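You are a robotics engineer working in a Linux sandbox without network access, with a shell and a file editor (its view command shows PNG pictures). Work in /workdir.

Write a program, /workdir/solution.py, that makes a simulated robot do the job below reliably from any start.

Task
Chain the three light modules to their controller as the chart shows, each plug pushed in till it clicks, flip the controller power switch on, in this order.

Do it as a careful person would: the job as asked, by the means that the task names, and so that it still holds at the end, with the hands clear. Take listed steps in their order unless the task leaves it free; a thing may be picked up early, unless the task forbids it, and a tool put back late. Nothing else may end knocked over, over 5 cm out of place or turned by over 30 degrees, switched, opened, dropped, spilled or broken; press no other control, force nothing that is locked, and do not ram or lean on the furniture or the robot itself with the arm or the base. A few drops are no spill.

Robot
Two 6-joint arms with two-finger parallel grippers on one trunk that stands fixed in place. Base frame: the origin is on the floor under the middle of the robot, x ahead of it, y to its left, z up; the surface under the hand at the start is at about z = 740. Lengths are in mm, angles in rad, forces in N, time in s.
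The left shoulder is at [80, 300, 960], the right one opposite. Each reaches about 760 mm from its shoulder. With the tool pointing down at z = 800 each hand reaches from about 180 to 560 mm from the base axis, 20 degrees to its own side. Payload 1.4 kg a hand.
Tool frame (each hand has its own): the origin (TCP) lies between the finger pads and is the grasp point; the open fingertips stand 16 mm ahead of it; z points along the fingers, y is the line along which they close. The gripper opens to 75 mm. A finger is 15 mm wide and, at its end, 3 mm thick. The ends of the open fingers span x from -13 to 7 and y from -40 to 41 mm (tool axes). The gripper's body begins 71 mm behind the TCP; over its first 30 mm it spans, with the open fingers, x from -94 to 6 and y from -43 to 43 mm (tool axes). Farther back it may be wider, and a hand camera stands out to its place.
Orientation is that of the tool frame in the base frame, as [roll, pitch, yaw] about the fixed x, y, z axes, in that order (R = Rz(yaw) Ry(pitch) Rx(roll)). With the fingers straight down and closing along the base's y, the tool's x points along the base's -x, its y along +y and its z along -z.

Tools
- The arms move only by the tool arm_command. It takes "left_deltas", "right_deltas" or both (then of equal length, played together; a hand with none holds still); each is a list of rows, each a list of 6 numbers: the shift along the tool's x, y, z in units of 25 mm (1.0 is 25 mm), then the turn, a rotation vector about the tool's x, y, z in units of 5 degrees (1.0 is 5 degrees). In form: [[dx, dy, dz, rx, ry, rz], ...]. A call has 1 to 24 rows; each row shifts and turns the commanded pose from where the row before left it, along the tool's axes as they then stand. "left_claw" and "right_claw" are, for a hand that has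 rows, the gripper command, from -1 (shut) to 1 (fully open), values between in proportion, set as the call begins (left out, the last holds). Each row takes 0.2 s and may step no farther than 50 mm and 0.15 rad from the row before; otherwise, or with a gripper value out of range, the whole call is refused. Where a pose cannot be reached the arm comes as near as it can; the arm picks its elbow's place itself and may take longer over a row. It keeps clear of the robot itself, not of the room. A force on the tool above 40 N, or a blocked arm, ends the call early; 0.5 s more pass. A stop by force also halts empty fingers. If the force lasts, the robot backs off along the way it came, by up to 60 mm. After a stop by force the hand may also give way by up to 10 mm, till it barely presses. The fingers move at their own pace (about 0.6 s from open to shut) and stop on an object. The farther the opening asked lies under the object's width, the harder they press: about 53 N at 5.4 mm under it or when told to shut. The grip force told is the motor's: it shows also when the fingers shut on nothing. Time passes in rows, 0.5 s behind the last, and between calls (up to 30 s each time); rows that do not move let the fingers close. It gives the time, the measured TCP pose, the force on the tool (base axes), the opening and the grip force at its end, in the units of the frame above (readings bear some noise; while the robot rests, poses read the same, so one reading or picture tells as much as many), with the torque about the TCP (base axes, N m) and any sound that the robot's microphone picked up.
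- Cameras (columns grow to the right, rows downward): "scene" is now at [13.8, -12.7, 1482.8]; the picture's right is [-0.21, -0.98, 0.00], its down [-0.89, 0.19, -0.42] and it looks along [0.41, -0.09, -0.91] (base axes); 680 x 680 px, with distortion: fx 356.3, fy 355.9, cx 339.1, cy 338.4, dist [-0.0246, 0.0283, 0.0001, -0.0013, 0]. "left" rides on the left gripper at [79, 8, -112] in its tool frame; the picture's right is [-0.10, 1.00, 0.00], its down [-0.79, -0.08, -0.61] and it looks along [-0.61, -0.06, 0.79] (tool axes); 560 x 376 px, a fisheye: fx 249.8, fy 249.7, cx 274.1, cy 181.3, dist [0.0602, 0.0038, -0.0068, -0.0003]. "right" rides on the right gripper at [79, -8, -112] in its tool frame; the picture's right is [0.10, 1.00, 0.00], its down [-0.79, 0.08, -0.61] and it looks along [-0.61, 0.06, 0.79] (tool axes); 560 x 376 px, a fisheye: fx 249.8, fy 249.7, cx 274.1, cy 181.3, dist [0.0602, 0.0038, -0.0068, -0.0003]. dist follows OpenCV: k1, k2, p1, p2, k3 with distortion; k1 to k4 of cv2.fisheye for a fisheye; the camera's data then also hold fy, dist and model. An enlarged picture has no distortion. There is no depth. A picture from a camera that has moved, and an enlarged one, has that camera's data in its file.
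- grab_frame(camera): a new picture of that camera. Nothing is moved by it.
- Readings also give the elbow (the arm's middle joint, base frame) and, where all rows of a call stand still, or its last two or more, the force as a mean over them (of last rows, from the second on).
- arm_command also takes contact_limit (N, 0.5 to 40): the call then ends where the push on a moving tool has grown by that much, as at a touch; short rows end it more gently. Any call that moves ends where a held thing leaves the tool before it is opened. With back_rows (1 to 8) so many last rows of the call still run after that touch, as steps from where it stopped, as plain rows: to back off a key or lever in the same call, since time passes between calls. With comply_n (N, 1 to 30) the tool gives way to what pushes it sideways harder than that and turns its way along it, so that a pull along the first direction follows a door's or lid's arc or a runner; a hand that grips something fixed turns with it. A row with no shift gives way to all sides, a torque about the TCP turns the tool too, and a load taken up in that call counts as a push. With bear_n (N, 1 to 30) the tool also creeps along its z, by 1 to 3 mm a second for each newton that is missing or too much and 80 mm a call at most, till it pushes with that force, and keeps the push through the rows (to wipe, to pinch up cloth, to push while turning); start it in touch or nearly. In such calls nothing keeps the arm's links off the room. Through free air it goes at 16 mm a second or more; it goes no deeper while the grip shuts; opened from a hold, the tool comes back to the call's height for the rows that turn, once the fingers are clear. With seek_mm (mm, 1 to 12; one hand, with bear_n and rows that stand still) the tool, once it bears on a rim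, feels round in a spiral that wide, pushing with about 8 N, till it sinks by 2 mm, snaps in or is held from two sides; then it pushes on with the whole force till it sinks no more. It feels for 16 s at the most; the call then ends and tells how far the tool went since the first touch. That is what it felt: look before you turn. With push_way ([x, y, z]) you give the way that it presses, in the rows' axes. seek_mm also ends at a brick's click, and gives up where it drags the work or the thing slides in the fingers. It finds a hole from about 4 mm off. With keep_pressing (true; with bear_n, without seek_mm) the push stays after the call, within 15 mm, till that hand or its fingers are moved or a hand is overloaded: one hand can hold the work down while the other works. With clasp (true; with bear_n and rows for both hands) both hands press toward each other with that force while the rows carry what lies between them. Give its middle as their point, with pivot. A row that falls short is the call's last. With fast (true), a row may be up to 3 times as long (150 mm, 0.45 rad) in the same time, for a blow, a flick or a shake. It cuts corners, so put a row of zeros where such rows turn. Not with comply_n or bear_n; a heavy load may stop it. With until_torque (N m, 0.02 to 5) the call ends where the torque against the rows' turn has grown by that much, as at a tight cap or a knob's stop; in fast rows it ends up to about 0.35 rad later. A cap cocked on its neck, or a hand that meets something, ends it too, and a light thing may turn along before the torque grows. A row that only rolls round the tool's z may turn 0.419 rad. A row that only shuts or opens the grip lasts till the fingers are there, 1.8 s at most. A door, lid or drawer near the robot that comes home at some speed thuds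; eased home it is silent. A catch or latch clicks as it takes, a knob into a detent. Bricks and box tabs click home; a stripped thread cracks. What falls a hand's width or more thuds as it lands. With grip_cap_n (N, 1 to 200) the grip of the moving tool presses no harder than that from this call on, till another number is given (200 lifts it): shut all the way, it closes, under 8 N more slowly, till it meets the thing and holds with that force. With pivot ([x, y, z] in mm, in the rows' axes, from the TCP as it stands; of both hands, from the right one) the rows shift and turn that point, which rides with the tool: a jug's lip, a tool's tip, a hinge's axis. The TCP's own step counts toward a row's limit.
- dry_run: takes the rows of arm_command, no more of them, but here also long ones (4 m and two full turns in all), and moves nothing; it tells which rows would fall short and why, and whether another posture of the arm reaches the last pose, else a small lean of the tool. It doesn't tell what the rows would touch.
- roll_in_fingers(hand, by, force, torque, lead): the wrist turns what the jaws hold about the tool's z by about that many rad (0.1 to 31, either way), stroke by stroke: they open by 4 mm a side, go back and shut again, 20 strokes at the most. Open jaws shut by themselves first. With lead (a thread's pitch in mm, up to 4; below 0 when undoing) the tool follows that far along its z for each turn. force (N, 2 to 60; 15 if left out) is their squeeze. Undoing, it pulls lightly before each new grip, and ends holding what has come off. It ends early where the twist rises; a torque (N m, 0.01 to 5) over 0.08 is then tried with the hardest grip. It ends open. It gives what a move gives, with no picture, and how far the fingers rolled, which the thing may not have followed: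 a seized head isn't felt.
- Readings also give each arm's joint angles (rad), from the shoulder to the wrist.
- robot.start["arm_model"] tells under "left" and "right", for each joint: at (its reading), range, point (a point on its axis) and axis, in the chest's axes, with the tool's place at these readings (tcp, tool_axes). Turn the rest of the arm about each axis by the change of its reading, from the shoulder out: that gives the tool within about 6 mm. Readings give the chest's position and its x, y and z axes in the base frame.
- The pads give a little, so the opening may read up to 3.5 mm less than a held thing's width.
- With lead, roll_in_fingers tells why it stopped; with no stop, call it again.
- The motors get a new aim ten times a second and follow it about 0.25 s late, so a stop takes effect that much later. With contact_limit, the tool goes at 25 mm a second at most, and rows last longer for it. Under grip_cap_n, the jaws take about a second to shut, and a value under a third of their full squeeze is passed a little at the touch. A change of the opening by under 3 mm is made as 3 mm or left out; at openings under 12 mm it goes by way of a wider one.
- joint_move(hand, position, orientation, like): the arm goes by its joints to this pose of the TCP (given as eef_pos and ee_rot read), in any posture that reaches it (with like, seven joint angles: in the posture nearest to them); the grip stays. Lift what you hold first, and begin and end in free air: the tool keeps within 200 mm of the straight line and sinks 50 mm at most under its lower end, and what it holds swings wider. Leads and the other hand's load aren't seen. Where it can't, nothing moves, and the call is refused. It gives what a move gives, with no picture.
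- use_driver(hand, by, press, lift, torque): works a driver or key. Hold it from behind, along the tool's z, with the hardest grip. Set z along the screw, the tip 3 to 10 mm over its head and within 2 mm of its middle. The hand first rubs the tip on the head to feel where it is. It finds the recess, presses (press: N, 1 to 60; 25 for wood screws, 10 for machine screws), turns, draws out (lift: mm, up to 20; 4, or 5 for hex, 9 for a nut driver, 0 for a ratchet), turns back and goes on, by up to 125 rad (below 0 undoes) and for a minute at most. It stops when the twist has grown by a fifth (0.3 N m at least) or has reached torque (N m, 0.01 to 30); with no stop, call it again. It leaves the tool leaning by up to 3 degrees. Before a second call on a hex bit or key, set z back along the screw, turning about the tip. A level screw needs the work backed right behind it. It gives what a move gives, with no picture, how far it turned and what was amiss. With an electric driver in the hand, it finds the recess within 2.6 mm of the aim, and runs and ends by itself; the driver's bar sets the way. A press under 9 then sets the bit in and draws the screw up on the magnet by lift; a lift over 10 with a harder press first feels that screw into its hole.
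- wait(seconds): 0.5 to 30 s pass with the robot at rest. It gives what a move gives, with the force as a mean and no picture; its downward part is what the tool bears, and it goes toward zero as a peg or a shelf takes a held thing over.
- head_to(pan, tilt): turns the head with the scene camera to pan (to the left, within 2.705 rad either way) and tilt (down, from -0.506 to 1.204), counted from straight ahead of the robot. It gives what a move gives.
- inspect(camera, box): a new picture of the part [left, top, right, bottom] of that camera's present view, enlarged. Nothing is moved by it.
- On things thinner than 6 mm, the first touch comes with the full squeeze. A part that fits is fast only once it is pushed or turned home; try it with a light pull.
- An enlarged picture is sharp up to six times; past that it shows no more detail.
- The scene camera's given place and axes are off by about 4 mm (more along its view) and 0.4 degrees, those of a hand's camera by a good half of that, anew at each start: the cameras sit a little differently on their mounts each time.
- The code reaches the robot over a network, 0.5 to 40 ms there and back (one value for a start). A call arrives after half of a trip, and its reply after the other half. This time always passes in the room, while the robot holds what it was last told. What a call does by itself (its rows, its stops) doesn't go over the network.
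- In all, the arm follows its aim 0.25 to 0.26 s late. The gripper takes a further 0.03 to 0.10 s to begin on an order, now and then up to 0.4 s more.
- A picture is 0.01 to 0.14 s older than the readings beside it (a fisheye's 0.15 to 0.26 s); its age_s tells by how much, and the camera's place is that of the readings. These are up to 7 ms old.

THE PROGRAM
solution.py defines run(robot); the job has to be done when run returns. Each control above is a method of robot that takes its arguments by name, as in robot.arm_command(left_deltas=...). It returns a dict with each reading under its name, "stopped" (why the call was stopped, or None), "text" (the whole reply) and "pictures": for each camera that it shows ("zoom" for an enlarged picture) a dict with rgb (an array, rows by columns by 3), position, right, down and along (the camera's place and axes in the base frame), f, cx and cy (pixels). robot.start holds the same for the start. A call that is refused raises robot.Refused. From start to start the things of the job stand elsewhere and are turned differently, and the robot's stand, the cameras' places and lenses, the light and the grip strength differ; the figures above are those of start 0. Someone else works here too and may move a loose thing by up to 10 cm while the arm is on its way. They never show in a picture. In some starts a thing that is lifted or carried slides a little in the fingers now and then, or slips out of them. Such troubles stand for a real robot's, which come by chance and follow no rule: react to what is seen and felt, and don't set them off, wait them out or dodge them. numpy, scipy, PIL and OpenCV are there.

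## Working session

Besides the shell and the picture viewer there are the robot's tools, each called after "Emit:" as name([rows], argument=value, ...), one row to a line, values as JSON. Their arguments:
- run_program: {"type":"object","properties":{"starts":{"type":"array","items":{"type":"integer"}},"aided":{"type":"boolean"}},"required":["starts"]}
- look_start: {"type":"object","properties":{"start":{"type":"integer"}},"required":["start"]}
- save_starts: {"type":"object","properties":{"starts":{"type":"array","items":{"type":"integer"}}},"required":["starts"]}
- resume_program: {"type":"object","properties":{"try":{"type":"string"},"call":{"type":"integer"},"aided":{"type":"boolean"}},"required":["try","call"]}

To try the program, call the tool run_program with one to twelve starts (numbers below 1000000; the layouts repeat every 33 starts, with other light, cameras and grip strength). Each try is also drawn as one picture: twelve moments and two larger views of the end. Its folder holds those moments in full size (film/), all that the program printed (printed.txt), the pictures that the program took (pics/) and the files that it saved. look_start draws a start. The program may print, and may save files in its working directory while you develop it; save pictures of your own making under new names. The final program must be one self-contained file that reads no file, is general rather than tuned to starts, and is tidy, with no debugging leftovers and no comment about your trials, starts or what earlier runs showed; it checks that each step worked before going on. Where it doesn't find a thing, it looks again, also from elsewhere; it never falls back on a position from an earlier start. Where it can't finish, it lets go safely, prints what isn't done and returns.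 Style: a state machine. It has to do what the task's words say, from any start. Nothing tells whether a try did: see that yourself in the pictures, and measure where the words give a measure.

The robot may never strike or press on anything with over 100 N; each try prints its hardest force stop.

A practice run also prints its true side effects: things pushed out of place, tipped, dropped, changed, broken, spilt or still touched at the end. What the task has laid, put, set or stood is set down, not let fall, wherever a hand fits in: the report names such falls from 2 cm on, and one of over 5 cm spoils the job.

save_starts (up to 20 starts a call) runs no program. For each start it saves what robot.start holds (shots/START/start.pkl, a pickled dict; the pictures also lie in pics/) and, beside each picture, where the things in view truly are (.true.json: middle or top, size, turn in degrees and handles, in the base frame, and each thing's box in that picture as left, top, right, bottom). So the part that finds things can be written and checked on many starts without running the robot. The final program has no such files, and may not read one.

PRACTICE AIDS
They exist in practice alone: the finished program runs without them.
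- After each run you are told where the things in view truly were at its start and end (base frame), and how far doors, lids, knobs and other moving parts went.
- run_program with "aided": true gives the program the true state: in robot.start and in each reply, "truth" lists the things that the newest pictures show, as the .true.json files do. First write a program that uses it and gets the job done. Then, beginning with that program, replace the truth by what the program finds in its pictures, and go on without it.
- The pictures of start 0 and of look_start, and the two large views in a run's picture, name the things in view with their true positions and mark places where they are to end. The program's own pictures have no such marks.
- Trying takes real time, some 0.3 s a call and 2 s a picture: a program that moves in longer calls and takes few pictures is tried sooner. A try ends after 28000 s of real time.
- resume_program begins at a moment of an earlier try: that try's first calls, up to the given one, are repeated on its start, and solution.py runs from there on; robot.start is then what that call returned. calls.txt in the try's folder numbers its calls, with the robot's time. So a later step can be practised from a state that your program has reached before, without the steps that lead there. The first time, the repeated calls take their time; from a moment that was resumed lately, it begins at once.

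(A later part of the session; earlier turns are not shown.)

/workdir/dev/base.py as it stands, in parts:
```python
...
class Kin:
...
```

```bash
cd /workdir && cat dev/base.py && cat dev/vis.py
```

```text
import numpy as np, pickle, cv2
from scipy.spatial.transform import Rotation as Rot
np.set_printoptions(precision=2,suppress=True,linewidth=200)
def rv(v): return Rot.from_rotvec(v).as_matrix()
def lg(R): return Rot.from_matrix(R).as_rotvec()
def Rz(a): return rv([0,0,a])
def Ry(a): return rv([0,a,0])
DOWN=np.diag([-1.,1.,-1.])
def tool(heading,pitch): return Rz(np.radians(heading))@Ry(-np.radians(pitch))@DOWN
def pose(r,h): return np.array(r[h+'_eef_pos'],float),Rot.from_euler('xyz',r[h+'_ee_rot']).as_matrix()
def fk(model,q):
    R=np.eye(3);t=np.zeros(3)
    for p,a,q0,qi in zip(model['point'],model['axis'],model['at'],q):
        a=np.array(a);p=np.array(p)
        if not a.any(): continue
        Ri=rv(a/np.linalg.norm(a)*(qi-q0)); t=t+R@(p-Ri@p); R=R@Ri
    return R@np.array(model['tcp'])+t+[0,0,960],R@np.array(model['tool_axes']).T
def rows(p0,R0,p1,R1,step=30,ang=0.12):
    w=lg(R0.T@R1); n=int(max(1,np.ceil(np.linalg.norm(p1-p0)/step),np.ceil(np.linalg.norm(w)/ang)))
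    out=[];R=R0
    for i in range(n):
        out.append(list(R.T@(p1-p0)/n/25)+list(np.degrees(w/n)/5)); R=R@rv(w/n)
    return [[float(x) for x in r] for r in out]
def axes(c): return np.array([c['right'],c['down'],c['along']],float)
def proj(c,P):
    X=(np.asarray(P,float)-c['position'])@axes(c).T
    x,y=X[...,0]/X[...,2],X[...,1]/X[...,2]
    m=c.get('model'); d=c.get('dist')
    if m=='fisheye':
        r=np.hypot(X[...,0],X[...,1])+1e-9; t=np.arctan2(r,X[...,2]); s=t*(1+d[0]*t**2+d[1]*t**4+d[2]*t**6+d[3]*t**8)/r; x,y=X[...,0]*s,X[...,1]*s
    elif m=='radial':
        r2=x*x+y*y; k=1+d[0]*r2+d[1]*r2**2+d[4]*r2**3
        x,y=x*k+2*d[2]*x*y+d[3]*(r2+2*x*x),y*k+d[2]*(r2+2*y*y)+2*d[3]*x*y
    return np.stack([c['f']*x+c['cx'],c.get('fy',c['f'])*y+c['cy']],-1)
def back(c,uv,ax,val):
    uv=np.asarray(uv,float)
    d=np.stack([(uv[...,0]-c['cx'])/c['f'],(uv[...,1]-c['cy'])/c['f'],np.ones(uv.shape[:-1])],-1)@axes(c)
    return c['position']+d*((val-c['position'][ax])/d[...,ax])[...,None]
class Arm:
    def __init__(s,robot,h,log):
        s.robot,s.h,s.log=robot,h,log; s.r=robot.start
        s.cp,s.cR=pose(s.r,h)
        c=s.r['pictures'][h]; s.cam=c
        s.camp=s.cR.T@(c['position']-s.cp); s.camR=axes(c)@s.cR
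    def go(s,p,R=None,claw=None,step=30,**k):
        p=np.array(p,float); R=s.cR if R is None else R
        rr=rows(s.cp,s.cR,p,R,step)
        if claw is not None: k[s.h+'_claw']=claw
        for i in range(0,len(rr),24):
            s.r=s.robot.arm_command(**{s.h+'_deltas':rr[i:i+24]},**k)
        s.cp,s.cR=p,R
        s.show(); return s.r
    def show(s,tag=''):
        q,Q=pose(s.r,s.h);h=s.h;r=s.r
        extra=[l for l in r['text'].split('\n') if not l.startswith(('left','right','chest','head','clock'))]
        print(tag,h[0],'t',r['clock'],'at',q,'err',q-s.cp,np.degrees(lg(Q@s.cR.T)),'F',r[h+'_force'],'op',r[h+'_opening'],r[h+'_grip_force'],r['stopped'],extra)
    def view(s):
        p,R=pose(s.r,s.h); A=s.camR@R.T
        return dict(s.cam,position=p+R@s.camp,right=A[0],down=A[1],along=A[2])
    def zoom(s,P,half,tag=''):
        c=s.view(); u=proj(c,P); k=c['f']*half/np.linalg.norm(P-c['position'])
        box=[max(0,u[0]-k),max(0,u[1]-k),min(560,u[0]+k),min(376,u[1]+k)]
        r=s.robot.inspect(camera=s.h,box=[int(b) for b in box])
        s.log.append(dict(tag=tag,hand=s.h,pic=r['pictures']['zoom'],pose=pose(s.r,s.h),q=s.r[s.h+'_joint angles'],op=s.r[s.h+'_opening'],truth=r.get('truth'),box=box))
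        return r
    def frame(s,tag=''):
        r=s.robot.grab_frame(camera=s.h)
        s.log.append(dict(tag=tag,hand=s.h,pic=r['pictures'][s.h],pose=pose(s.r,s.h),q=s.r[s.h+'_joint angles'],op=s.r[s.h+'_opening'],truth=r.get('truth')))
        return r
def szoom(robot,cam,P,half,log,tag=''):
    u=proj(cam,P); k=cam['f']*half/np.linalg.norm(np.array(P)-cam['position'])
    r=robot.inspect(camera='scene',box=[int(b) for b in (u[0]-k,u[1]-k,u[0]+k,u[1]+k)])
    log.append(dict(tag=tag,hand='scene',pic=r['pictures']['zoom'],truth=r.get('truth')))
    return r
class Kin:
    def __init__(s,m):
        k=[i for i,a in enumerate(m['axis']) if any(a)]; s.k=k
        s.at=np.array(m['at'])[k]; s.P=np.array(m['point'])[k]+[0,0,960]; A=np.array(m['axis'])[k]; s.A=A/np.linalg.norm(A,axis=1)[:,None]
        s.rng=np.array(m['range'])[k]; s.tcp=np.array(m['tcp'])+[0,0,960]; s.R0=Rot.from_matrix(np.array(m['tool_axes']).T).as_matrix()
    def fk(s,q):
        R=np.eye(3);t=np.zeros(3);A=[];P=[]
        for p,a,Ri in zip(s.P,s.A,rv(s.A*(q-s.at)[:,None])):
            A.append(R@a);P.append(R@p+t); t=t+R@(p-Ri@p);R=R@Ri
        p=R@s.tcp+t;A=np.array(A)
        return p,R@s.R0,np.vstack([np.cross(A,p-np.array(P)).T,A.T])
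    def ik(s,p,R,q):
        q=np.array(q,float)
        for i in range(40):
            a,B,J=s.fk(q); e=np.r_[p-a,lg(R@B.T)]
            if abs(e[:3]).max()<1e-3 and abs(e[3:]).max()<1e-5: return q
            d=np.linalg.lstsq(J,e,rcond=None)[0]; q=q+d*min(1,.5/abs(d).max())
        return None
import itertools
from scipy.ndimage import map_coordinates, gaussian_filter1d
def T4(R,p):
    T=np.eye(4);T[:3,:3]=R;T[:3,3]=p;return T
def inv(T): return T4(T[:3,:3].T,-T[:3,:3].T@T[:3,3])
def app(T,P): return np.asarray(P,float)@T[:3,:3].T+T[:3,3]
def sh(x=0,y=0,z=0): return T4(np.eye(3),[x,y,z])
def nudge(T,x,c): 
    R=rv(x[:3]); return T4(R,c-R@c+x[3:])@T
_a=np.linspace(0,np.pi/2,4); _OCT=np.array([[np.cos(u)*np.cos(v),np.sin(u)*np.cos(v),np.sin(v)] for v in _a[:-1] for u in _a]+[[0,0,1]])
_SG=np.array(list(itertools.product((-1,1),repeat=3)))
_t=np.arange(24)*np.pi/12
def ring(x,r): return np.c_[np.full(len(_t),x),r*np.cos(_t),r*np.sin(_t)]
def cuboid(xs,ys,zs): return np.array(list(itertools.product(xs,ys,zs)),float)
BODY=((np.array([14,8,7])-1.95+1.95*_OCT)[None]*_SG[:,None]).reshape(-1,3)
BOOT=np.r_[ring(-14,5.12),ring(-24.1,3.13)]
LATCH=cuboid((0,12.9),(-2.85,2.85),(5,7.64))
CORD=np.r_[ring(-24.1,2.5),ring(-45,4.5)]
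TIP=cuboid((14,26),(-5.85,5.85),(-4,4))
def chroma(rgb,col):
    f=rgb.astype(np.float32); r,g,b=f[...,0],f[...,1],f[...,2]
    return {'yellow':(r+g)/2-b,'red':r-(g+b)/2,'blue':b-(r+g)/2}[col]
def hull(u): return cv2.convexHull(u.astype(np.float32),returnPoints=False).ravel()
def depth_in(poly,u):
    d=np.roll(poly,-1,0)-poly; n=np.c_[d[:,1],-d[:,0]]/np.maximum(np.hypot(*d.T),1e-9)[:,None]
    n*=np.sign(((poly-poly.mean(0))*n).sum(1))[:,None]
    return -((u[:,None]-poly)*n).sum(2).max(1)
def outline(c,T,step=3.):
    ps=[BODY,BOOT,LATCH,CORD]; U=[proj(c,app(T,q)) for q in ps]; H=[hull(u) for u in U]; P=[];N=[]
    for k in range(3):
        h=np.r_[H[k],H[k][0]]; u=U[k][h]; d=np.diff(u,axis=0); ln=np.maximum(np.hypot(*d.T),1e-9); cum=np.r_[0,np.cumsum(ln)]
        s=np.arange(step/2,cum[-1],step); i=np.searchsorted(cum,s)-1; w=((s-cum[i])/ln[i])[:,None]
        v=u[i]+w*d[i]; n=np.c_[d[i,1],-d[i,0]]/ln[i,None]; n*=np.sign(((v-u.mean(0))*n).sum(1))[:,None]
        keep=np.all([depth_in(U[o][H[o]],v)<-1.0 for o in range(4) if o!=k],0)
        q=ps[k][h]; P.append((q[i]*(1-w)+q[i+1]*w)[keep]); N.append(n[keep])
    return np.vstack(P),np.vstack(N)
def edges(g,u,n,reach,floor):
    """rising edge of g along n"""
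    st=max(.25,reach/24); s=np.arange(-reach-1,reach+1.01,st); pts=u[:,None]+n[:,None]*s[None,:,None]
    v=map_coordinates(g,[pts[...,1],pts[...,0]],order=1,mode='nearest'); d=gaussian_filter1d(v,max(.5,st)/st,axis=1,order=1,mode='nearest')/st
    k=np.clip((d*(1-.3*(s/(reach+1))**2)).argmax(1),1,len(s)-2); r=np.arange(len(k)); a,b,e=d[r,k-1],d[r,k],d[r,k+1]
    o=s[k]+st*np.clip(.5*(a-e)/np.minimum(a-2*b+e,-1e-9),-1,1); H,W=g.shape; m=u+n*o[:,None]
    ok=(b>floor)&(abs(o)<reach)&(m>2).all(1)&(m[:,0]<W-3)&(m[:,1]<H-3)
    return m,ok
def solve(obs,T0,x,cen,sig,tol):
    for it in range(6):
        T=nudge(T0,x,cen); Hs=np.diag(1/np.square(sig)); gs=-Hs@x; rs=[]
        for c,P,m,n in obs:
            W=app(T,P); u=proj(c,W); G=np.stack([((proj(c,W+e*.01)-u)*n).sum(1)/.01 for e in np.eye(3)],1)
            J=np.c_[np.cross(W-cen-x[3:],G),G]; r=((m-u)*n).sum(1); w=1/(1+(r/tol)**2)**2/max(tol,.6)**2
            Hs=Hs+J.T@(J*w[:,None]); gs=gs+J.T@(w*r); rs.append(r)
        x=x+np.linalg.solve(Hs,gs)
    return x,np.concatenate(rs),np.linalg.inv(Hs)
def fit_plug(c,col,T0,sig,reaches=(12,8,5,3,2,2)):
    g=-cv2.GaussianBlur(chroma(c['rgb'],col),(0,0),.7); x=np.zeros(6); cen=T0[:3,3]
    for reach in reaches:
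        T=nudge(T0,x,cen); P,n=outline(c,T); m,ok=edges(g,proj(c,app(T,P)),n,reach,4)
        x,r,C=solve([(c,P[ok],m[ok],n[ok])],T0,x,cen,sig,reach*.4)
    return nudge(T0,x,cen),(abs(r)<.8).sum()/len(P),C
def mask_of(rgb,col):
    f=cv2.GaussianBlur(rgb,(0,0),1).astype(np.float32); r,g,b=f[...,0],f[...,1],f[...,2]
    if col=='yellow': return (np.minimum(r,g)-b>.3*g+6)&(g>.62*r)&(g<1.2*r)
    if col=='red': return (r-np.maximum(g,b)>.35*r+6)
    return (b-r>.35*b+6)&(b>g*1.1)
def ray(c,u):
    d=np.r_[(u[0]-c['cx'])/c['f'],(u[1]-c['cy'])/c['f'],1]@axes(c); return d/np.linalg.norm(d)
def snap(c,col,T):
    """shift the guess across the view to where the coloured blob is"""
    m=mask_of(c['rgb'],col).astype(np.float32); u=proj(c,app(T,BODY)); o=np.floor(u.min(0))-12; w,h=(np.ceil(u.max(0))+12-o).astype(int)
    t=np.zeros((h,w),np.float32); cv2.fillConvexPoly(t,np.round(u[hull(u)]-o).astype(np.int32),1)
    t=t*1.5-.5; S=cv2.matchTemplate(np.pad(m,100),t,cv2.TM_CCORR); j,i=np.unravel_index(S.argmax(),S.shape)
    uc=proj(c,T[:3,3])+np.array([i,j])-100-o
    return T4(T[:3,:3],c['position']+ray(c,uc)*np.linalg.norm(T[:3,3]-c['position']))
SOCK=dict(LINE=0,AIN=-115,AOUT=-205,BIN=-315,BOUT=-405,CIN=-515,COUT=-605)
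def _face():
    P=[];N=[]
    def rect(y,z,w,h,sg):
        for s in (-1,1):
            for a in np.linspace(-h+1,h-1,int(h*1.3)): P.append([0,y+s*w,z+a]);N.append([0,s*sg,0])
            for a in np.linspace(-w+1,w-1,int(w*1.3)): P.append([0,y+a,z+s*h]);N.append([0,0,s*sg])
    for y in SOCK.values():
        rect(y,0,6.53,4.55,1)
        if y: rect(y,0,10.6,8.69,-1)
    for y in (-160,-360,-560): rect(y,5.9,13.07,15.15,-1)
    return np.array(P,float),np.array(N,float)
FP,FN=_face()
def face_normals(c,T,P,N):
    u=proj(c,app(T,P)); t=proj(c,app(T,P+np.cross(N,[.5,0,0])))-u; n=np.c_[t[:,1],-t[:,0]]; n/=np.linalg.norm(n,axis=1)[:,None]
    return u,n*np.sign(((proj(c,app(T,P+N*.5))-u)*n).sum(1))[:,None]
def grey(c): return c['rgb'].astype(np.float32).mean(2)
def coarse_face(c,T0,cen,rng):
    g=cv2.GaussianBlur(grey(c),(0,0),2.5); pad=2*rng+1; GX=np.pad(cv2.Sobel(g,-1,1,0)/8,pad);GY=np.pad(cv2.Sobel(g,-1,0,1)/8,pad); H,W=g.shape; best=(-1e9,)
    d=ray(c,proj(c,cen))
    for roll in np.radians([-4,-2,0,2,4]):
        for dd in (-8,0,8):
            x=np.r_[d*roll,d*dd]; T=nudge(T0,x,cen); u,n=face_normals(c,T,FP[::2],FN[::2])
            ok=(u>-rng).all(1)&(u[:,0]<W+rng)&(u[:,1]<H+rng); S=0
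            for (a,b),m in zip(np.round(u[ok]).astype(int)+pad,n[ok]):
                S=S+np.clip(GX[b-rng:b+rng+1:2,a-rng:a+rng+1:2]*m[0]+GY[b-rng:b+rng+1:2,a-rng:a+rng+1:2]*m[1],-4,4)
            if np.max(S)>best[0]:
                j,i=np.unravel_index(np.argmax(S),S.shape); best=(S.max(),x,np.array([2*i-rng,2*j-rng]))
    _,x,du=best; p=cen+x[3:]; x[3:]=c['position']+ray(c,proj(c,p)+du)*np.linalg.norm(p-c['position'])-cen
    return x
def fit_face(cs,T0,cen,sig,rng=0,reaches=(6,4,3,2,2)):
    x=coarse_face(cs[0],T0,cen,rng) if rng else np.zeros(6); G=[cv2.GaussianBlur(grey(c),(0,0),.7) for c in cs]
    for it,reach in enumerate(reaches):
        obs=[];T=nudge(T0,x,cen)
        for c,g in list(zip(cs,G))[:1 if it<2 else None]:
            u,n=face_normals(c,T,FP,FN); m,ok=edges(g,u,n,reach,6); obs.append((c,FP[ok],m[ok],n[ok]))
        x,r,C=solve(obs,T0,x,cen,sig,reach*.4)
    return nudge(T0,x,cen),(abs(r)<.6).sum(),C
def d6(T): return np.r_[T[:3,3],np.degrees(lg(T[:3,:3]))]
def draw(c,name,plug=None,rail=None):
    im=cv2.resize(c['rgb'],None,fx=2,fy=2,interpolation=cv2.INTER_CUBIC); P=[]
    if plug is not None: P+=[(u,(0,255,0)) for u in proj(c,app(plug,np.r_[outline(c,plug)[0],TIP[4:]]))]
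    if rail is not None: P+=[(u,(255,0,255)) for u in proj(c,app(rail,FP))]
    for u,k in P:
        if abs(u).max()<3000: cv2.circle(im,tuple(np.round(u*2+.5).astype(int)),1,k,-1)
    cv2.imwrite(name,im[...,::-1])
```

```bash
cd /workdir && cat dev/exp.py && cat dev/t6.py && cat dev/mont.py && cat dev/plot.py && ls runs && cat runs/009_start14/printed.txt | head -100
```

```text
A=np.array
def plugs(r,k='y'): return [(t['centre'],t.get('yaw'),t.get('tilt'),t.get('foot_top_z')) for t in r['truth'] if 'plug' in t['name'] and t['name'][0]==k]
GR=T4(tool(0,38),[-8,0,10.5])
class X(Arm):
    quiet=False
    def tcp(a): p,Q=pose(a.r,a.h); return T4(Q,p)
    def to(a,T,**k): return a.go(T[:3,3],T[:3,:3],**k)
    def by(a,T,**k): return a.to(T@inv(a.tcp())@T4(a.cR,a.cp),**k)
    def show(a,tag=''):
        if not a.quiet: Arm.show(a,tag)
    def pick(a,t,col):
        Rp=Rz(np.radians(t['yaw']+90)); P=T4(Rp,A(t['centre'])-Rp[:,0]*1.5)
        a.to(P@sh(0,0,90)@GR,claw=-.1)
        for up in (50,15):
            a.to(P@sh(0,0,up)@GR,step=15)
            c=a.zoom(P[:3,3],35)['pictures']['zoom']
            P,q,C=fit_plug(c,col,snap(c,col,P),[.06]*3+[10]*3)
        a.by(P@GR,step=5)
        c=a.zoom(P[:3,3],35)['pictures']['zoom']
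        P,q,C=fit_plug(c,col,snap(c,col,P),[.06]*3+[10]*3); print('tcp in plug',d6(inv(P)@a.tcp()@inv(T4(GR[:3,:3],[0,0,0]))),q)
        a.go(a.cp,claw=-1); a.H=inv(a.tcp())@P; a.col=col; a.P0=P
    def inhand(a):
        P=a.tcp()@a.H; c=a.zoom(P[:3,3]+P[:3,0]*8,35)['pictures']['zoom']
        P,q,C=fit_plug(c,a.col,snap(c,a.col,P),[.1]*3+[5]*3); a.H=inv(a.tcp())@P
        a.hq=d6(inv(a.H)@inv(T4(GR[:3,:3],[0,0,0]))),q; return c,P
def run(robot):
    log=[];mv=[]
    L=X(robot,'left',log);a=X(robot,'right',log); a.quiet=True
    tr=robot.start['truth']
    sw=[t for t in tr if 'switch' in t['name']][0]['centre']; rail=sh(sw[0]-49,sw[1]-60,776)
    t=[t for t in tr if t['name']=='yellow plug'][0]
    a.go([400,-200,880],tool(40,0)); a.pick(t,'yellow')
    T0=T4(a.cR,a.cp); c0=a.P0[:3,3]
    a.to(sh(0,0,20)@T0,step=8)
    for k in range(1,4): a.to(nudge(T0,A([0,0,np.radians(-30*k),0,0,20]),c0+[100,0,0]),step=12)
    S=sh(0,SOCK['AIN'],0); a.quiet=False
    a.to(rail@S@sh(-27-30,0,5)@inv(a.H),step=10)
    rng=60;n=0
    def meas():
        nonlocal rail,rng
        r=a.zoom(app(rail@S,[0,-30,0]),100); w=r['pictures']['zoom']; c,P=a.inhand()
        rail,q,C=fit_face([w,c],rail,app(rail@S,[0,0,0]),[.06]*3+[10]*3,rng); rng=16
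        print('   TIP',d6(inv(rail@S)@P@sh(27)),q,a.hq,plugs(r)[:1]); draw(c,'d%02d.png'%len(log),P,rail)
        return inv(rail@S)@P@sh(27)
    for gap in (20,14,8,4):
        meas(); a.by(rail@S@sh(-27-gap,0,0)@inv(a.H),step=3)
    meas()
    k=Kin(robot.start['arm_model']['right'])
    for i in range(12):
        a.go(a.cp+rail[:3,0]*(4 if i<4 else 7),step=2); meas()
        mv.append((a.h,a.cp,a.cR,{k:v for k,v in a.r.items() if k.startswith(a.h)}))
        if a.r['stopped'] or 'click' in a.r['text']: break
    print(a.r['text'])
    pickle.dump((log,mv,robot.start['arm_model']),open('out.pkl','wb'))
    print(' '*3000)
import sys
from PIL import Image, ImageDraw
def mont(files,out,cols=3,scale=1.0):
    ims=[Image.open(f).convert('RGB') for f in files]
    if scale!=1: ims=[i.resize((int(i.width*scale),int(i.height*scale)),Image.LANCZOS) for i in ims]
    w=max(i.width for i in ims);h=max(i.height for i in ims)
    W=Image.new('RGB',(w*min(cols,len(ims)),h*((len(ims)+cols-1)//cols)))
    for k,i in enumerate(ims):
        ImageDraw.Draw(i).text((3,3),files[k].split('/')[-1],fill=(255,255,0))
        W.paste(i,((k%cols)*w,(k//cols)*h))
    W.save(out)
if __name__=='__main__':
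    mont(sys.argv[3:],'/workdir/v/m.png',int(sys.argv[1]),float(sys.argv[2]))
import numpy as np, cv2
def panel(series,title,w=600,h=260,scatter=False):
    im=np.full((h,w,3),255,np.uint8); cols=[(0,0,255),(255,0,0),(0,150,0),(0,0,0),(200,0,200),(0,180,180)]
    S=[(np.arange(len(s)),np.asarray(s)) if not isinstance(s,tuple) else s for s in series]
    x0=min(np.min(s[0]) for s in S);x1=max(np.max(s[0]) for s in S);y0=min(np.min(s[1]) for s in S);y1=max(np.max(s[1]) for s in S)
    f=lambda x,y:(int(10+(x-x0)/(x1-x0+1e-9)*(w-20)),int(h-10-(y-y0)/(y1-y0+1e-9)*(h-35)))
    if y0<0<y1: cv2.line(im,f(x0,0),f(x1,0),(200,200,200))
    if x0<0<x1: cv2.line(im,f(0,y0),f(0,y1),(200,200,200))
    for (xs,ys),c in zip(S,cols):
        pts=[f(x,y) for x,y in zip(xs,ys)]
        for p in pts: cv2.circle(im,p,2,c,-1)
        if not scatter: cv2.polylines(im,[np.array(pts)],False,c,1,cv2.LINE_AA)
    cv2.putText(im,'%s x[%.3g,%.3g] y[%.3g,%.3g]'%(title,x0,x1,y0,y1),(5,15),0,.45,(0,0,0),1,cv2.LINE_AA); cv2.rectangle(im,(0,0),(w-1,h-1),(0,0,0))
    return im
def save(ps,cols=3):
    while len(ps)%cols: ps.append(np.zeros_like(ps[0]))
    cv2.imwrite('/workdir/v/m.png',np.vstack([np.hstack(ps[i:i+cols]) for i in range(0,len(ps),cols)]))
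003_start30
004_start30
005_start30
006_start0
007_start0
008_start14
008_start19
009_start14
tcp in plug [-8.15  0.98  9.58  0.05  0.18  0.17] 0.9047619047619048
 r t 16.4 at [440.1  44.7 782.7] err [-2.46 -0.23 -8.55] [-0.47  0.61 -0.14] F [2.7, 2.4, -1.8] op 15.0 55.3 None []
   TIP [-33.36   7.41  -1.03   1.59  -0.12  -0.79] 214 (array([-6.29,  1.93, 10.49,  0.25, -0.01,  0.41]), np.float64(0.7932960893854749)) [([445.0, 53.0, 773.0], -91.0, 92, [765.0, 781.0])]
 r t 18.3 at [452.9  38.9 789.7] err [-3.11  1.09 -2.78] [ 0.07  0.27 -0.26] F [-2.2, -2.1, -1.5] op 15.0 54.9 None []
   TIP [-21.12   2.14   6.39   0.57  -0.79   0.06] 211 (array([-6.3 ,  1.8 ,  9.96,  0.17, -0.07,  0.26]), np.float64(0.7808988764044944)) [([458.0, 47.0, 781.0], -90.0, 92, [773.0, 789.0])]
 r t 19.8 at [461.2  37.6 789.9] err [-2.    1.98  3.44] [ 0.42 -0.41 -0.24] F [-5.2, -5.6, 0.1] op 15.0 55.1 None []
   TIP [-13.07  -0.28   6.62   0.22  -1.2   -0.22] 207 (array([-6.29,  1.92, 10.26,  0.2 ,  0.16,  0.46]), np.float64(0.8)) [([467.0, 46.0, 782.0], -90.0, 92, [774.0, 790.0])]
 r t 21.1 at [466.8  35.9 783.7] err [-1.46  0.32  3.33] [ 0.26 -0.43 -0.31] F [-3.7, -2.9, 0.6] op 15.0 54.9 None []
   TIP [-6.57 -1.63 -0.59 -0.11 -0.13 -0.21] 212 (array([-6.25,  1.91,  9.94,  0.14,  0.09,  0.45]), np.float64(0.7865168539325843)) [([472.0, 43.0, 775.0], -90.0, 91, [767.0, 782.0])]
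 r t 22.2 at [469.7  37.9 784.2] err [-1.13  0.76  3.3 ] [ 0.01 -0.58 -0.21] F [-2.8, -3.9, 0.9] op 15.0 54.5 None []
   TIP [-4.72  0.17 -0.28 -0.3  -0.47  0.33] 220 (array([-6.04,  2.12, 10.23,  0.25,  0.03,  0.55]), np.float64(0.7808988764044944)) [([475.0, 45.0, 775.0], -90.0, 91, [768.0, 783.0])]
 r t 23.5 at [473.3  37.4 783.9] err [-1.53  0.24  3.14] [-0.09 -0.47 -0.22] F [-4.4, -4.2, 0.1] op 15.0 55.1 None []
   TIP [-2.37  0.45 -0.2  -0.24 -0.29  1.02] 218 (array([-6.43,  1.6 , 10.17,  0.2 ,  0.12,  0.42]), np.float64(0.7808988764044944)) [([479.0, 45.0, 775.0], -90.0, 91, [767.0, 782.0])]
 r t 24.8 at [476.   37.8 784.6] err [-2.83  0.66  3.97] [-0.09 -0.41 -0.11] F [-3.7, -3.4, -0.4] op 15.0 54.2 None []
   TIP [ 0.4   0.7   0.49 -0.34 -0.62  0.97] 225 (array([-6.29,  1.67, 10.36,  0.29,  0.11,  0.5 ]), np.float64(0.7877094972067039)) [([481.0, 45.0, 776.0], -90.0, 91, [768.0, 783.0])]
 r t 25.8 at [476.8  37.7 784.9] err [-6.02  0.58  4.42] [-0.55  0.13  0.16] F [-4.4, -2.3, 2.0] op 15.0 54.9 None []
   TIP [ 0.18  0.66  0.66 -0.76 -0.24  1.66] 224 (array([-6.04,  1.96, 10.08,  0.25,  0.16,  0.44]), np.float64(0.7921348314606742)) [([482.0, 45.0, 776.0], -89.0, 90, [768.0, 783.0])]
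 r t 26.9 at [477.7  37.  785.3] err [-9.12 -0.08  4.98] [-0.73  0.75  0.58] F [-5.8, -4.0, 1.6] op 15.0 55.1 None []
   TIP [ 2.73  0.22  0.07 -1.15  1.1   1.27] 215 (array([-6.17,  1.67, 10.18,  0.28,  0.1 ,  0.47]), np.float64(0.8033707865168539)) [([482.0, 45.0, 776.0], -89.0, 90, [769.0, 783.0])]
 r t 28.4 at [478.9  37.  786.1] err [-14.92  -0.11   5.98] [-1.38  1.73  0.83] F [-10.9, -6.3, 3.2] op 15.0 55.1 None []
   TIP [ 3.19  0.3   0.2  -1.75  2.09  1.89] 205 (array([-6.1 ,  1.54, 10.29,  0.22,  0.23,  0.39]), np.float64(0.8)) [([483.0, 45.0, 776.0], -89.0, 89, [769.0, 784.0])]
 r t 29.9 at [479.5  37.2 786.8] err [-21.32   0.09   6.85] [-1.32  2.89  0.71] F [-11.7, -6.0, 5.5] op 15.0 54.8 None []
   TIP [ 3.48  0.24  0.1  -1.64  3.26  1.72] 205 (array([-6.33,  1.93, 10.44,  0.18,  0.18,  0.38]), np.float64(0.7865168539325843)) [([483.0, 45.0, 777.0], -89.0, 88, [769.0, 785.0])]
 r t 31.4 at [480.2  37.5 787.7] err [-27.61   0.37   7.94] [-1.34  4.44  0.61] F [-14.0, -7.5, 7.3] op 15.0 54.7 None []
   TIP [ 4.17  0.15 -0.17 -1.59  4.4   1.26] 204 (array([-6.21,  2.2 , 10.07,  0.01,  0.34,  0.49]), np.float64(0.7877094972067039)) [([483.0, 45.0, 778.0], -89.0, 86, [769.0, 786.0])]
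 r t 32.9 at [481.1  37.3 788.6] err [-33.71   0.12   9.06] [-1.43  5.7   0.62] F [-15.5, -6.9, 8.2] op 15.2 55.4 None []
   TIP [ 3.77  0.21 -0.07 -1.45  5.39  1.5 ] 208 (array([-5.97,  1.95, 10.23, -0.2 ,  0.53,  0.46]), np.float64(0.7932960893854749)) [([483.0, 45.0, 778.0], -89.0, 85, [769.0, 787.0])]
 r t 34.4 at [481.6  37.4 789.1] err [-40.21   0.19   9.79] [-1.87  6.75  0.7 ] F [-17.2, -8.7, 10.0] op 15.2 55.0 None []
   TIP [ 4.25  0.18 -0.26 -1.41  5.96  1.39] 197 (array([-5.95,  1.62, 10.33, -0.75,  0.92,  0.44]), np.float64(0.7932960893854749)) [([484.0, 45.0, 778.0], -89.0, 84, [769.0, 788.0])]
 r t 35.9 at [482.1  37.4 790. ] err [-46.7    0.14  10.93] [-2.25  8.16  0.8 ] F [-18.1, -8.1, 9.9] op 15.2 55.0 None []
   TIP [ 4.31  0.19 -0.36 -1.31  7.1   1.51] 196 (array([-6.09,  1.89, 10.31, -1.22,  1.28,  0.38]), np.float64(0.8176795580110497)) [([484.0, 45.0, 779.0], -88.0, 83, [769.0, 789.0])]
 r t 37.3 at [483.1  37.5 790.8] err [-52.7    0.18  11.96] [-2.57  9.51  0.87] F [-19.8, -7.8, 10.8] op 15.2 54.4 None []
   TIP [ 4.28  0.2  -0.45 -1.12  8.27  1.69] 199 (array([-5.74,  1.96, 10.42, -1.74,  1.62,  0.3 ]), np.float64(0.8)) [([484.0, 44.0, 779.0], -88.0, 82, [769.0, 789.0])]
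 r t 38.8 at [483.7  37.7 791.3] err [-59.09   0.32  12.68] [-2.97 10.91  1.03] F [-21.2, -9.0, 12.3] op 15.2 54.6 None []
   TIP [ 4.37  0.22 -0.51 -1.09  8.94  1.89] 195 (array([-5.76,  2.  , 10.02, -2.24,  2.02,  0.24]), np.float64(0.7900552486187845)) [([484.0, 44.0, 779.0], -88.0, 81, [768.0, 790.0])]
clock: 38.8
left_eef_pos: [398.8, 298.6, 884.6]
left_ee_rot: [-3.134, 0.01, 3.133]
left_force: [-0.4, -0.1, -0.6]
left_wrist_torque: [0.02, -0.01, 0.03]
left_opening: 75.0
left_grip_force: 0.1
left_joint angles: [0.002, 0.464, 0.0, 1.632, 1.035, 1.564, -0.007]
left_elbow: [198.2, 300.0, 1196.0]
right_eef_pos: [483.7, 37.7, 791.3]
right_ee_rot: [-3.044, 0.431, -3.044]
right_force: [-21.2, -9.0, 12.3]
right_wrist_torque: [0.78, -0.44, -0.53]
right_opening: 15.2
right_grip_force: 54.6
right_joint angles: [0.73, 1.114, 0.0, 0.878, 0.85, 1.901, 0.602]
right_elbow: [252.2, -128.9, 1076.0]
right joints allow a turn about the tool's z of: [1.396, -2.618]
chest position: [-0.4, 0.0, 960.3]
chest axes: [[1.0, 0.0, 0.0006], [0.0, 1.0, 0.0002], [-0.0006, -0.0002, 1.0]]
head pan, tilt: [-0.079, 1.037]
                                                                                                                                                                                                                                                                                                                                                                                                                                                                                                                                                                                                                                                                                                                                                                                                                                                                                                                                                                                                                                                                                                                                                                                                                                                                                                                                            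                                                                                                                                                                                                                                                                                                                                                                                                                                                                                                                                                                                                                                                                                                                                                                                                                                                                                                                                                                                                                                                                                                                                                                                                                                                                                                                                                                                                                                                                                                                                                                                                                                                                                                                                                                            
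```

View /workdir/start0/pics/000_scene.png

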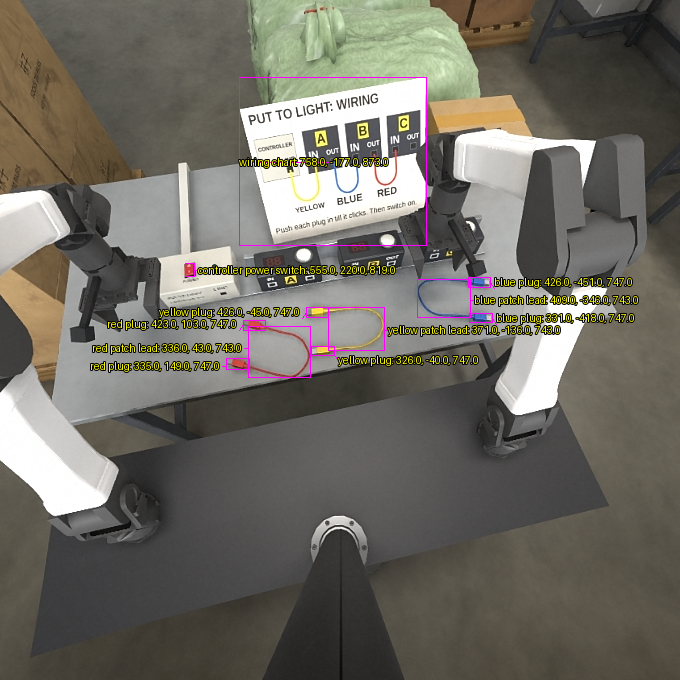

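```bash
cd /workdir && ls runs/009_start14 runs/009_start14/pics | head -80; cat runs/009_start14/calls.txt | cut -c1-200 | head -40; python3 - <<'E'
import pickle,numpy as np
exec(open('dev/base.py').read())
s=pickle.load(open('shots/0/start.pkl','rb'))
m=s['arm_model']['right'];k=Kin(m)
print(k.rng,k.at)
for p,a in zip(k.P,k.A): print(p,a,'tool:',k.R0.T@(p-k.tcp),k.R0.T@a)
E
```

```text
runs/009_start14:
calls.txt
d05.png
d07.png
d09.png
d11.png
d13.png
d15.png
d17.png
d19.png
d21.png
d23.png
d25.png
d27.png
d29.png
d31.png
d33.png
d35.png
d37.png
film
film.png
out.pkl
pics
printed.txt
solution.py

runs/009_start14/pics:
000_left.json
000_left.png
000_right.json
000_right.png
000_scene.json
000_scene.png
005_zoom.json
005_zoom.png
007_zoom.json
007_zoom.png
009_zoom.json
009_zoom.png
018_zoom.json
018_zoom.png
019_zoom.json
019_zoom.png
021_zoom.json
021_zoom.png
022_zoom.json
022_zoom.png
024_zoom.json
024_zoom.png
025_zoom.json
025_zoom.png
027_zoom.json
027_zoom.png
028_zoom.json
028_zoom.png
031_zoom.json
031_zoom.png
032_zoom.json
032_zoom.png
034_zoom.json
034_zoom.png
035_zoom.json
035_zoom.png
037_zoom.json
037_zoom.png
038_zoom.json
038_zoom.png
040_zoom.json
040_zoom.png
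041_zoom.json
041_zoom.png
043_zoom.json
043_zoom.png
044_zoom.json
044_zoom.png
047_zoom.json
047_zoom.png
048_zoom.json
048_zoom.png
050_zoom.json
1 1.8 s arm_command
2 4.1 s arm_command
3 5.2 s arm_command
4 5.2 s inspect
5 6.3 s arm_command
6 6.3 s inspect
7 7.7 s arm_command
8 7.7 s inspect
9 8.7 s arm_command
10 9.8 s arm_command
11 11.3 s arm_command
12 12.8 s arm_command
13 14.3 s arm_command
14 16.4 s arm_command
15 16.4 s inspect
16 16.5 s inspect
17 18.3 s arm_command
18 18.3 s inspect
19 18.4 s inspect
20 19.8 s arm_command
21 19.8 s inspect
22 19.8 s inspect
23 21.1 s arm_command
24 21.1 s inspect
25 21.1 s inspect
26 22.2 s arm_command
27 22.2 s inspect
28 22.2 s inspect
29 23.5 s arm_command
30 23.5 s inspect
31 23.5 s inspect
32 24.8 s arm_command
33 24.8 s inspect
34 24.8 s inspect
35 25.8 s arm_command
36 25.9 s inspect
37 25.9 s inspect
38 26.9 s arm_command
39 26.9 s inspect
40 26.9 s inspect
[[-2.58  3.02]
 [-1.54  2.06]
 [ 0.03  3.05]
 [-1.54  1.54]
 [ 0.03  3.11]
 [-2.06  2.06]] [ 0.    0.47  1.63  1.04  1.58 -0.01]
[  60.  -300.   919.1] [0. 0. 1.] tool: [337.12   3.56 -35.77] [-0.   -0.01 -1.  ]
[  80.  -299.9  960. ] [-0.  1.  0.] tool: [317.06   3.12 -76.64] [-0.01  1.   -0.01]
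[ 198.9 -299.4 1195.7] [-0.  1.  0.] tool: [ 197.78    0.48 -312.13] [-0.01  1.   -0.01]
[ 440.8 -298.5 1124.3] [-0.  1.  0.] tool: [ -44.     -0.58 -240.33] [-0.01  1.   -0.01]
[ 480.5 -298.3 1050.3] [-1. -0. -0.] tool: [ -83.58   -0.21 -166.27] [1.   0.01 0.  ]
[ 441.  -298.8 1015. ] [ 0.   -0.01 -1.  ] tool: [ -44.02   -0.01 -131.03] [-0. -0.  1.]
```

```bash
cd /workdir && python3 dev/mont.py 2 0.7 runs/009_start14/d13.png runs/009_start14/d37.png
```

```text
(no output)
```

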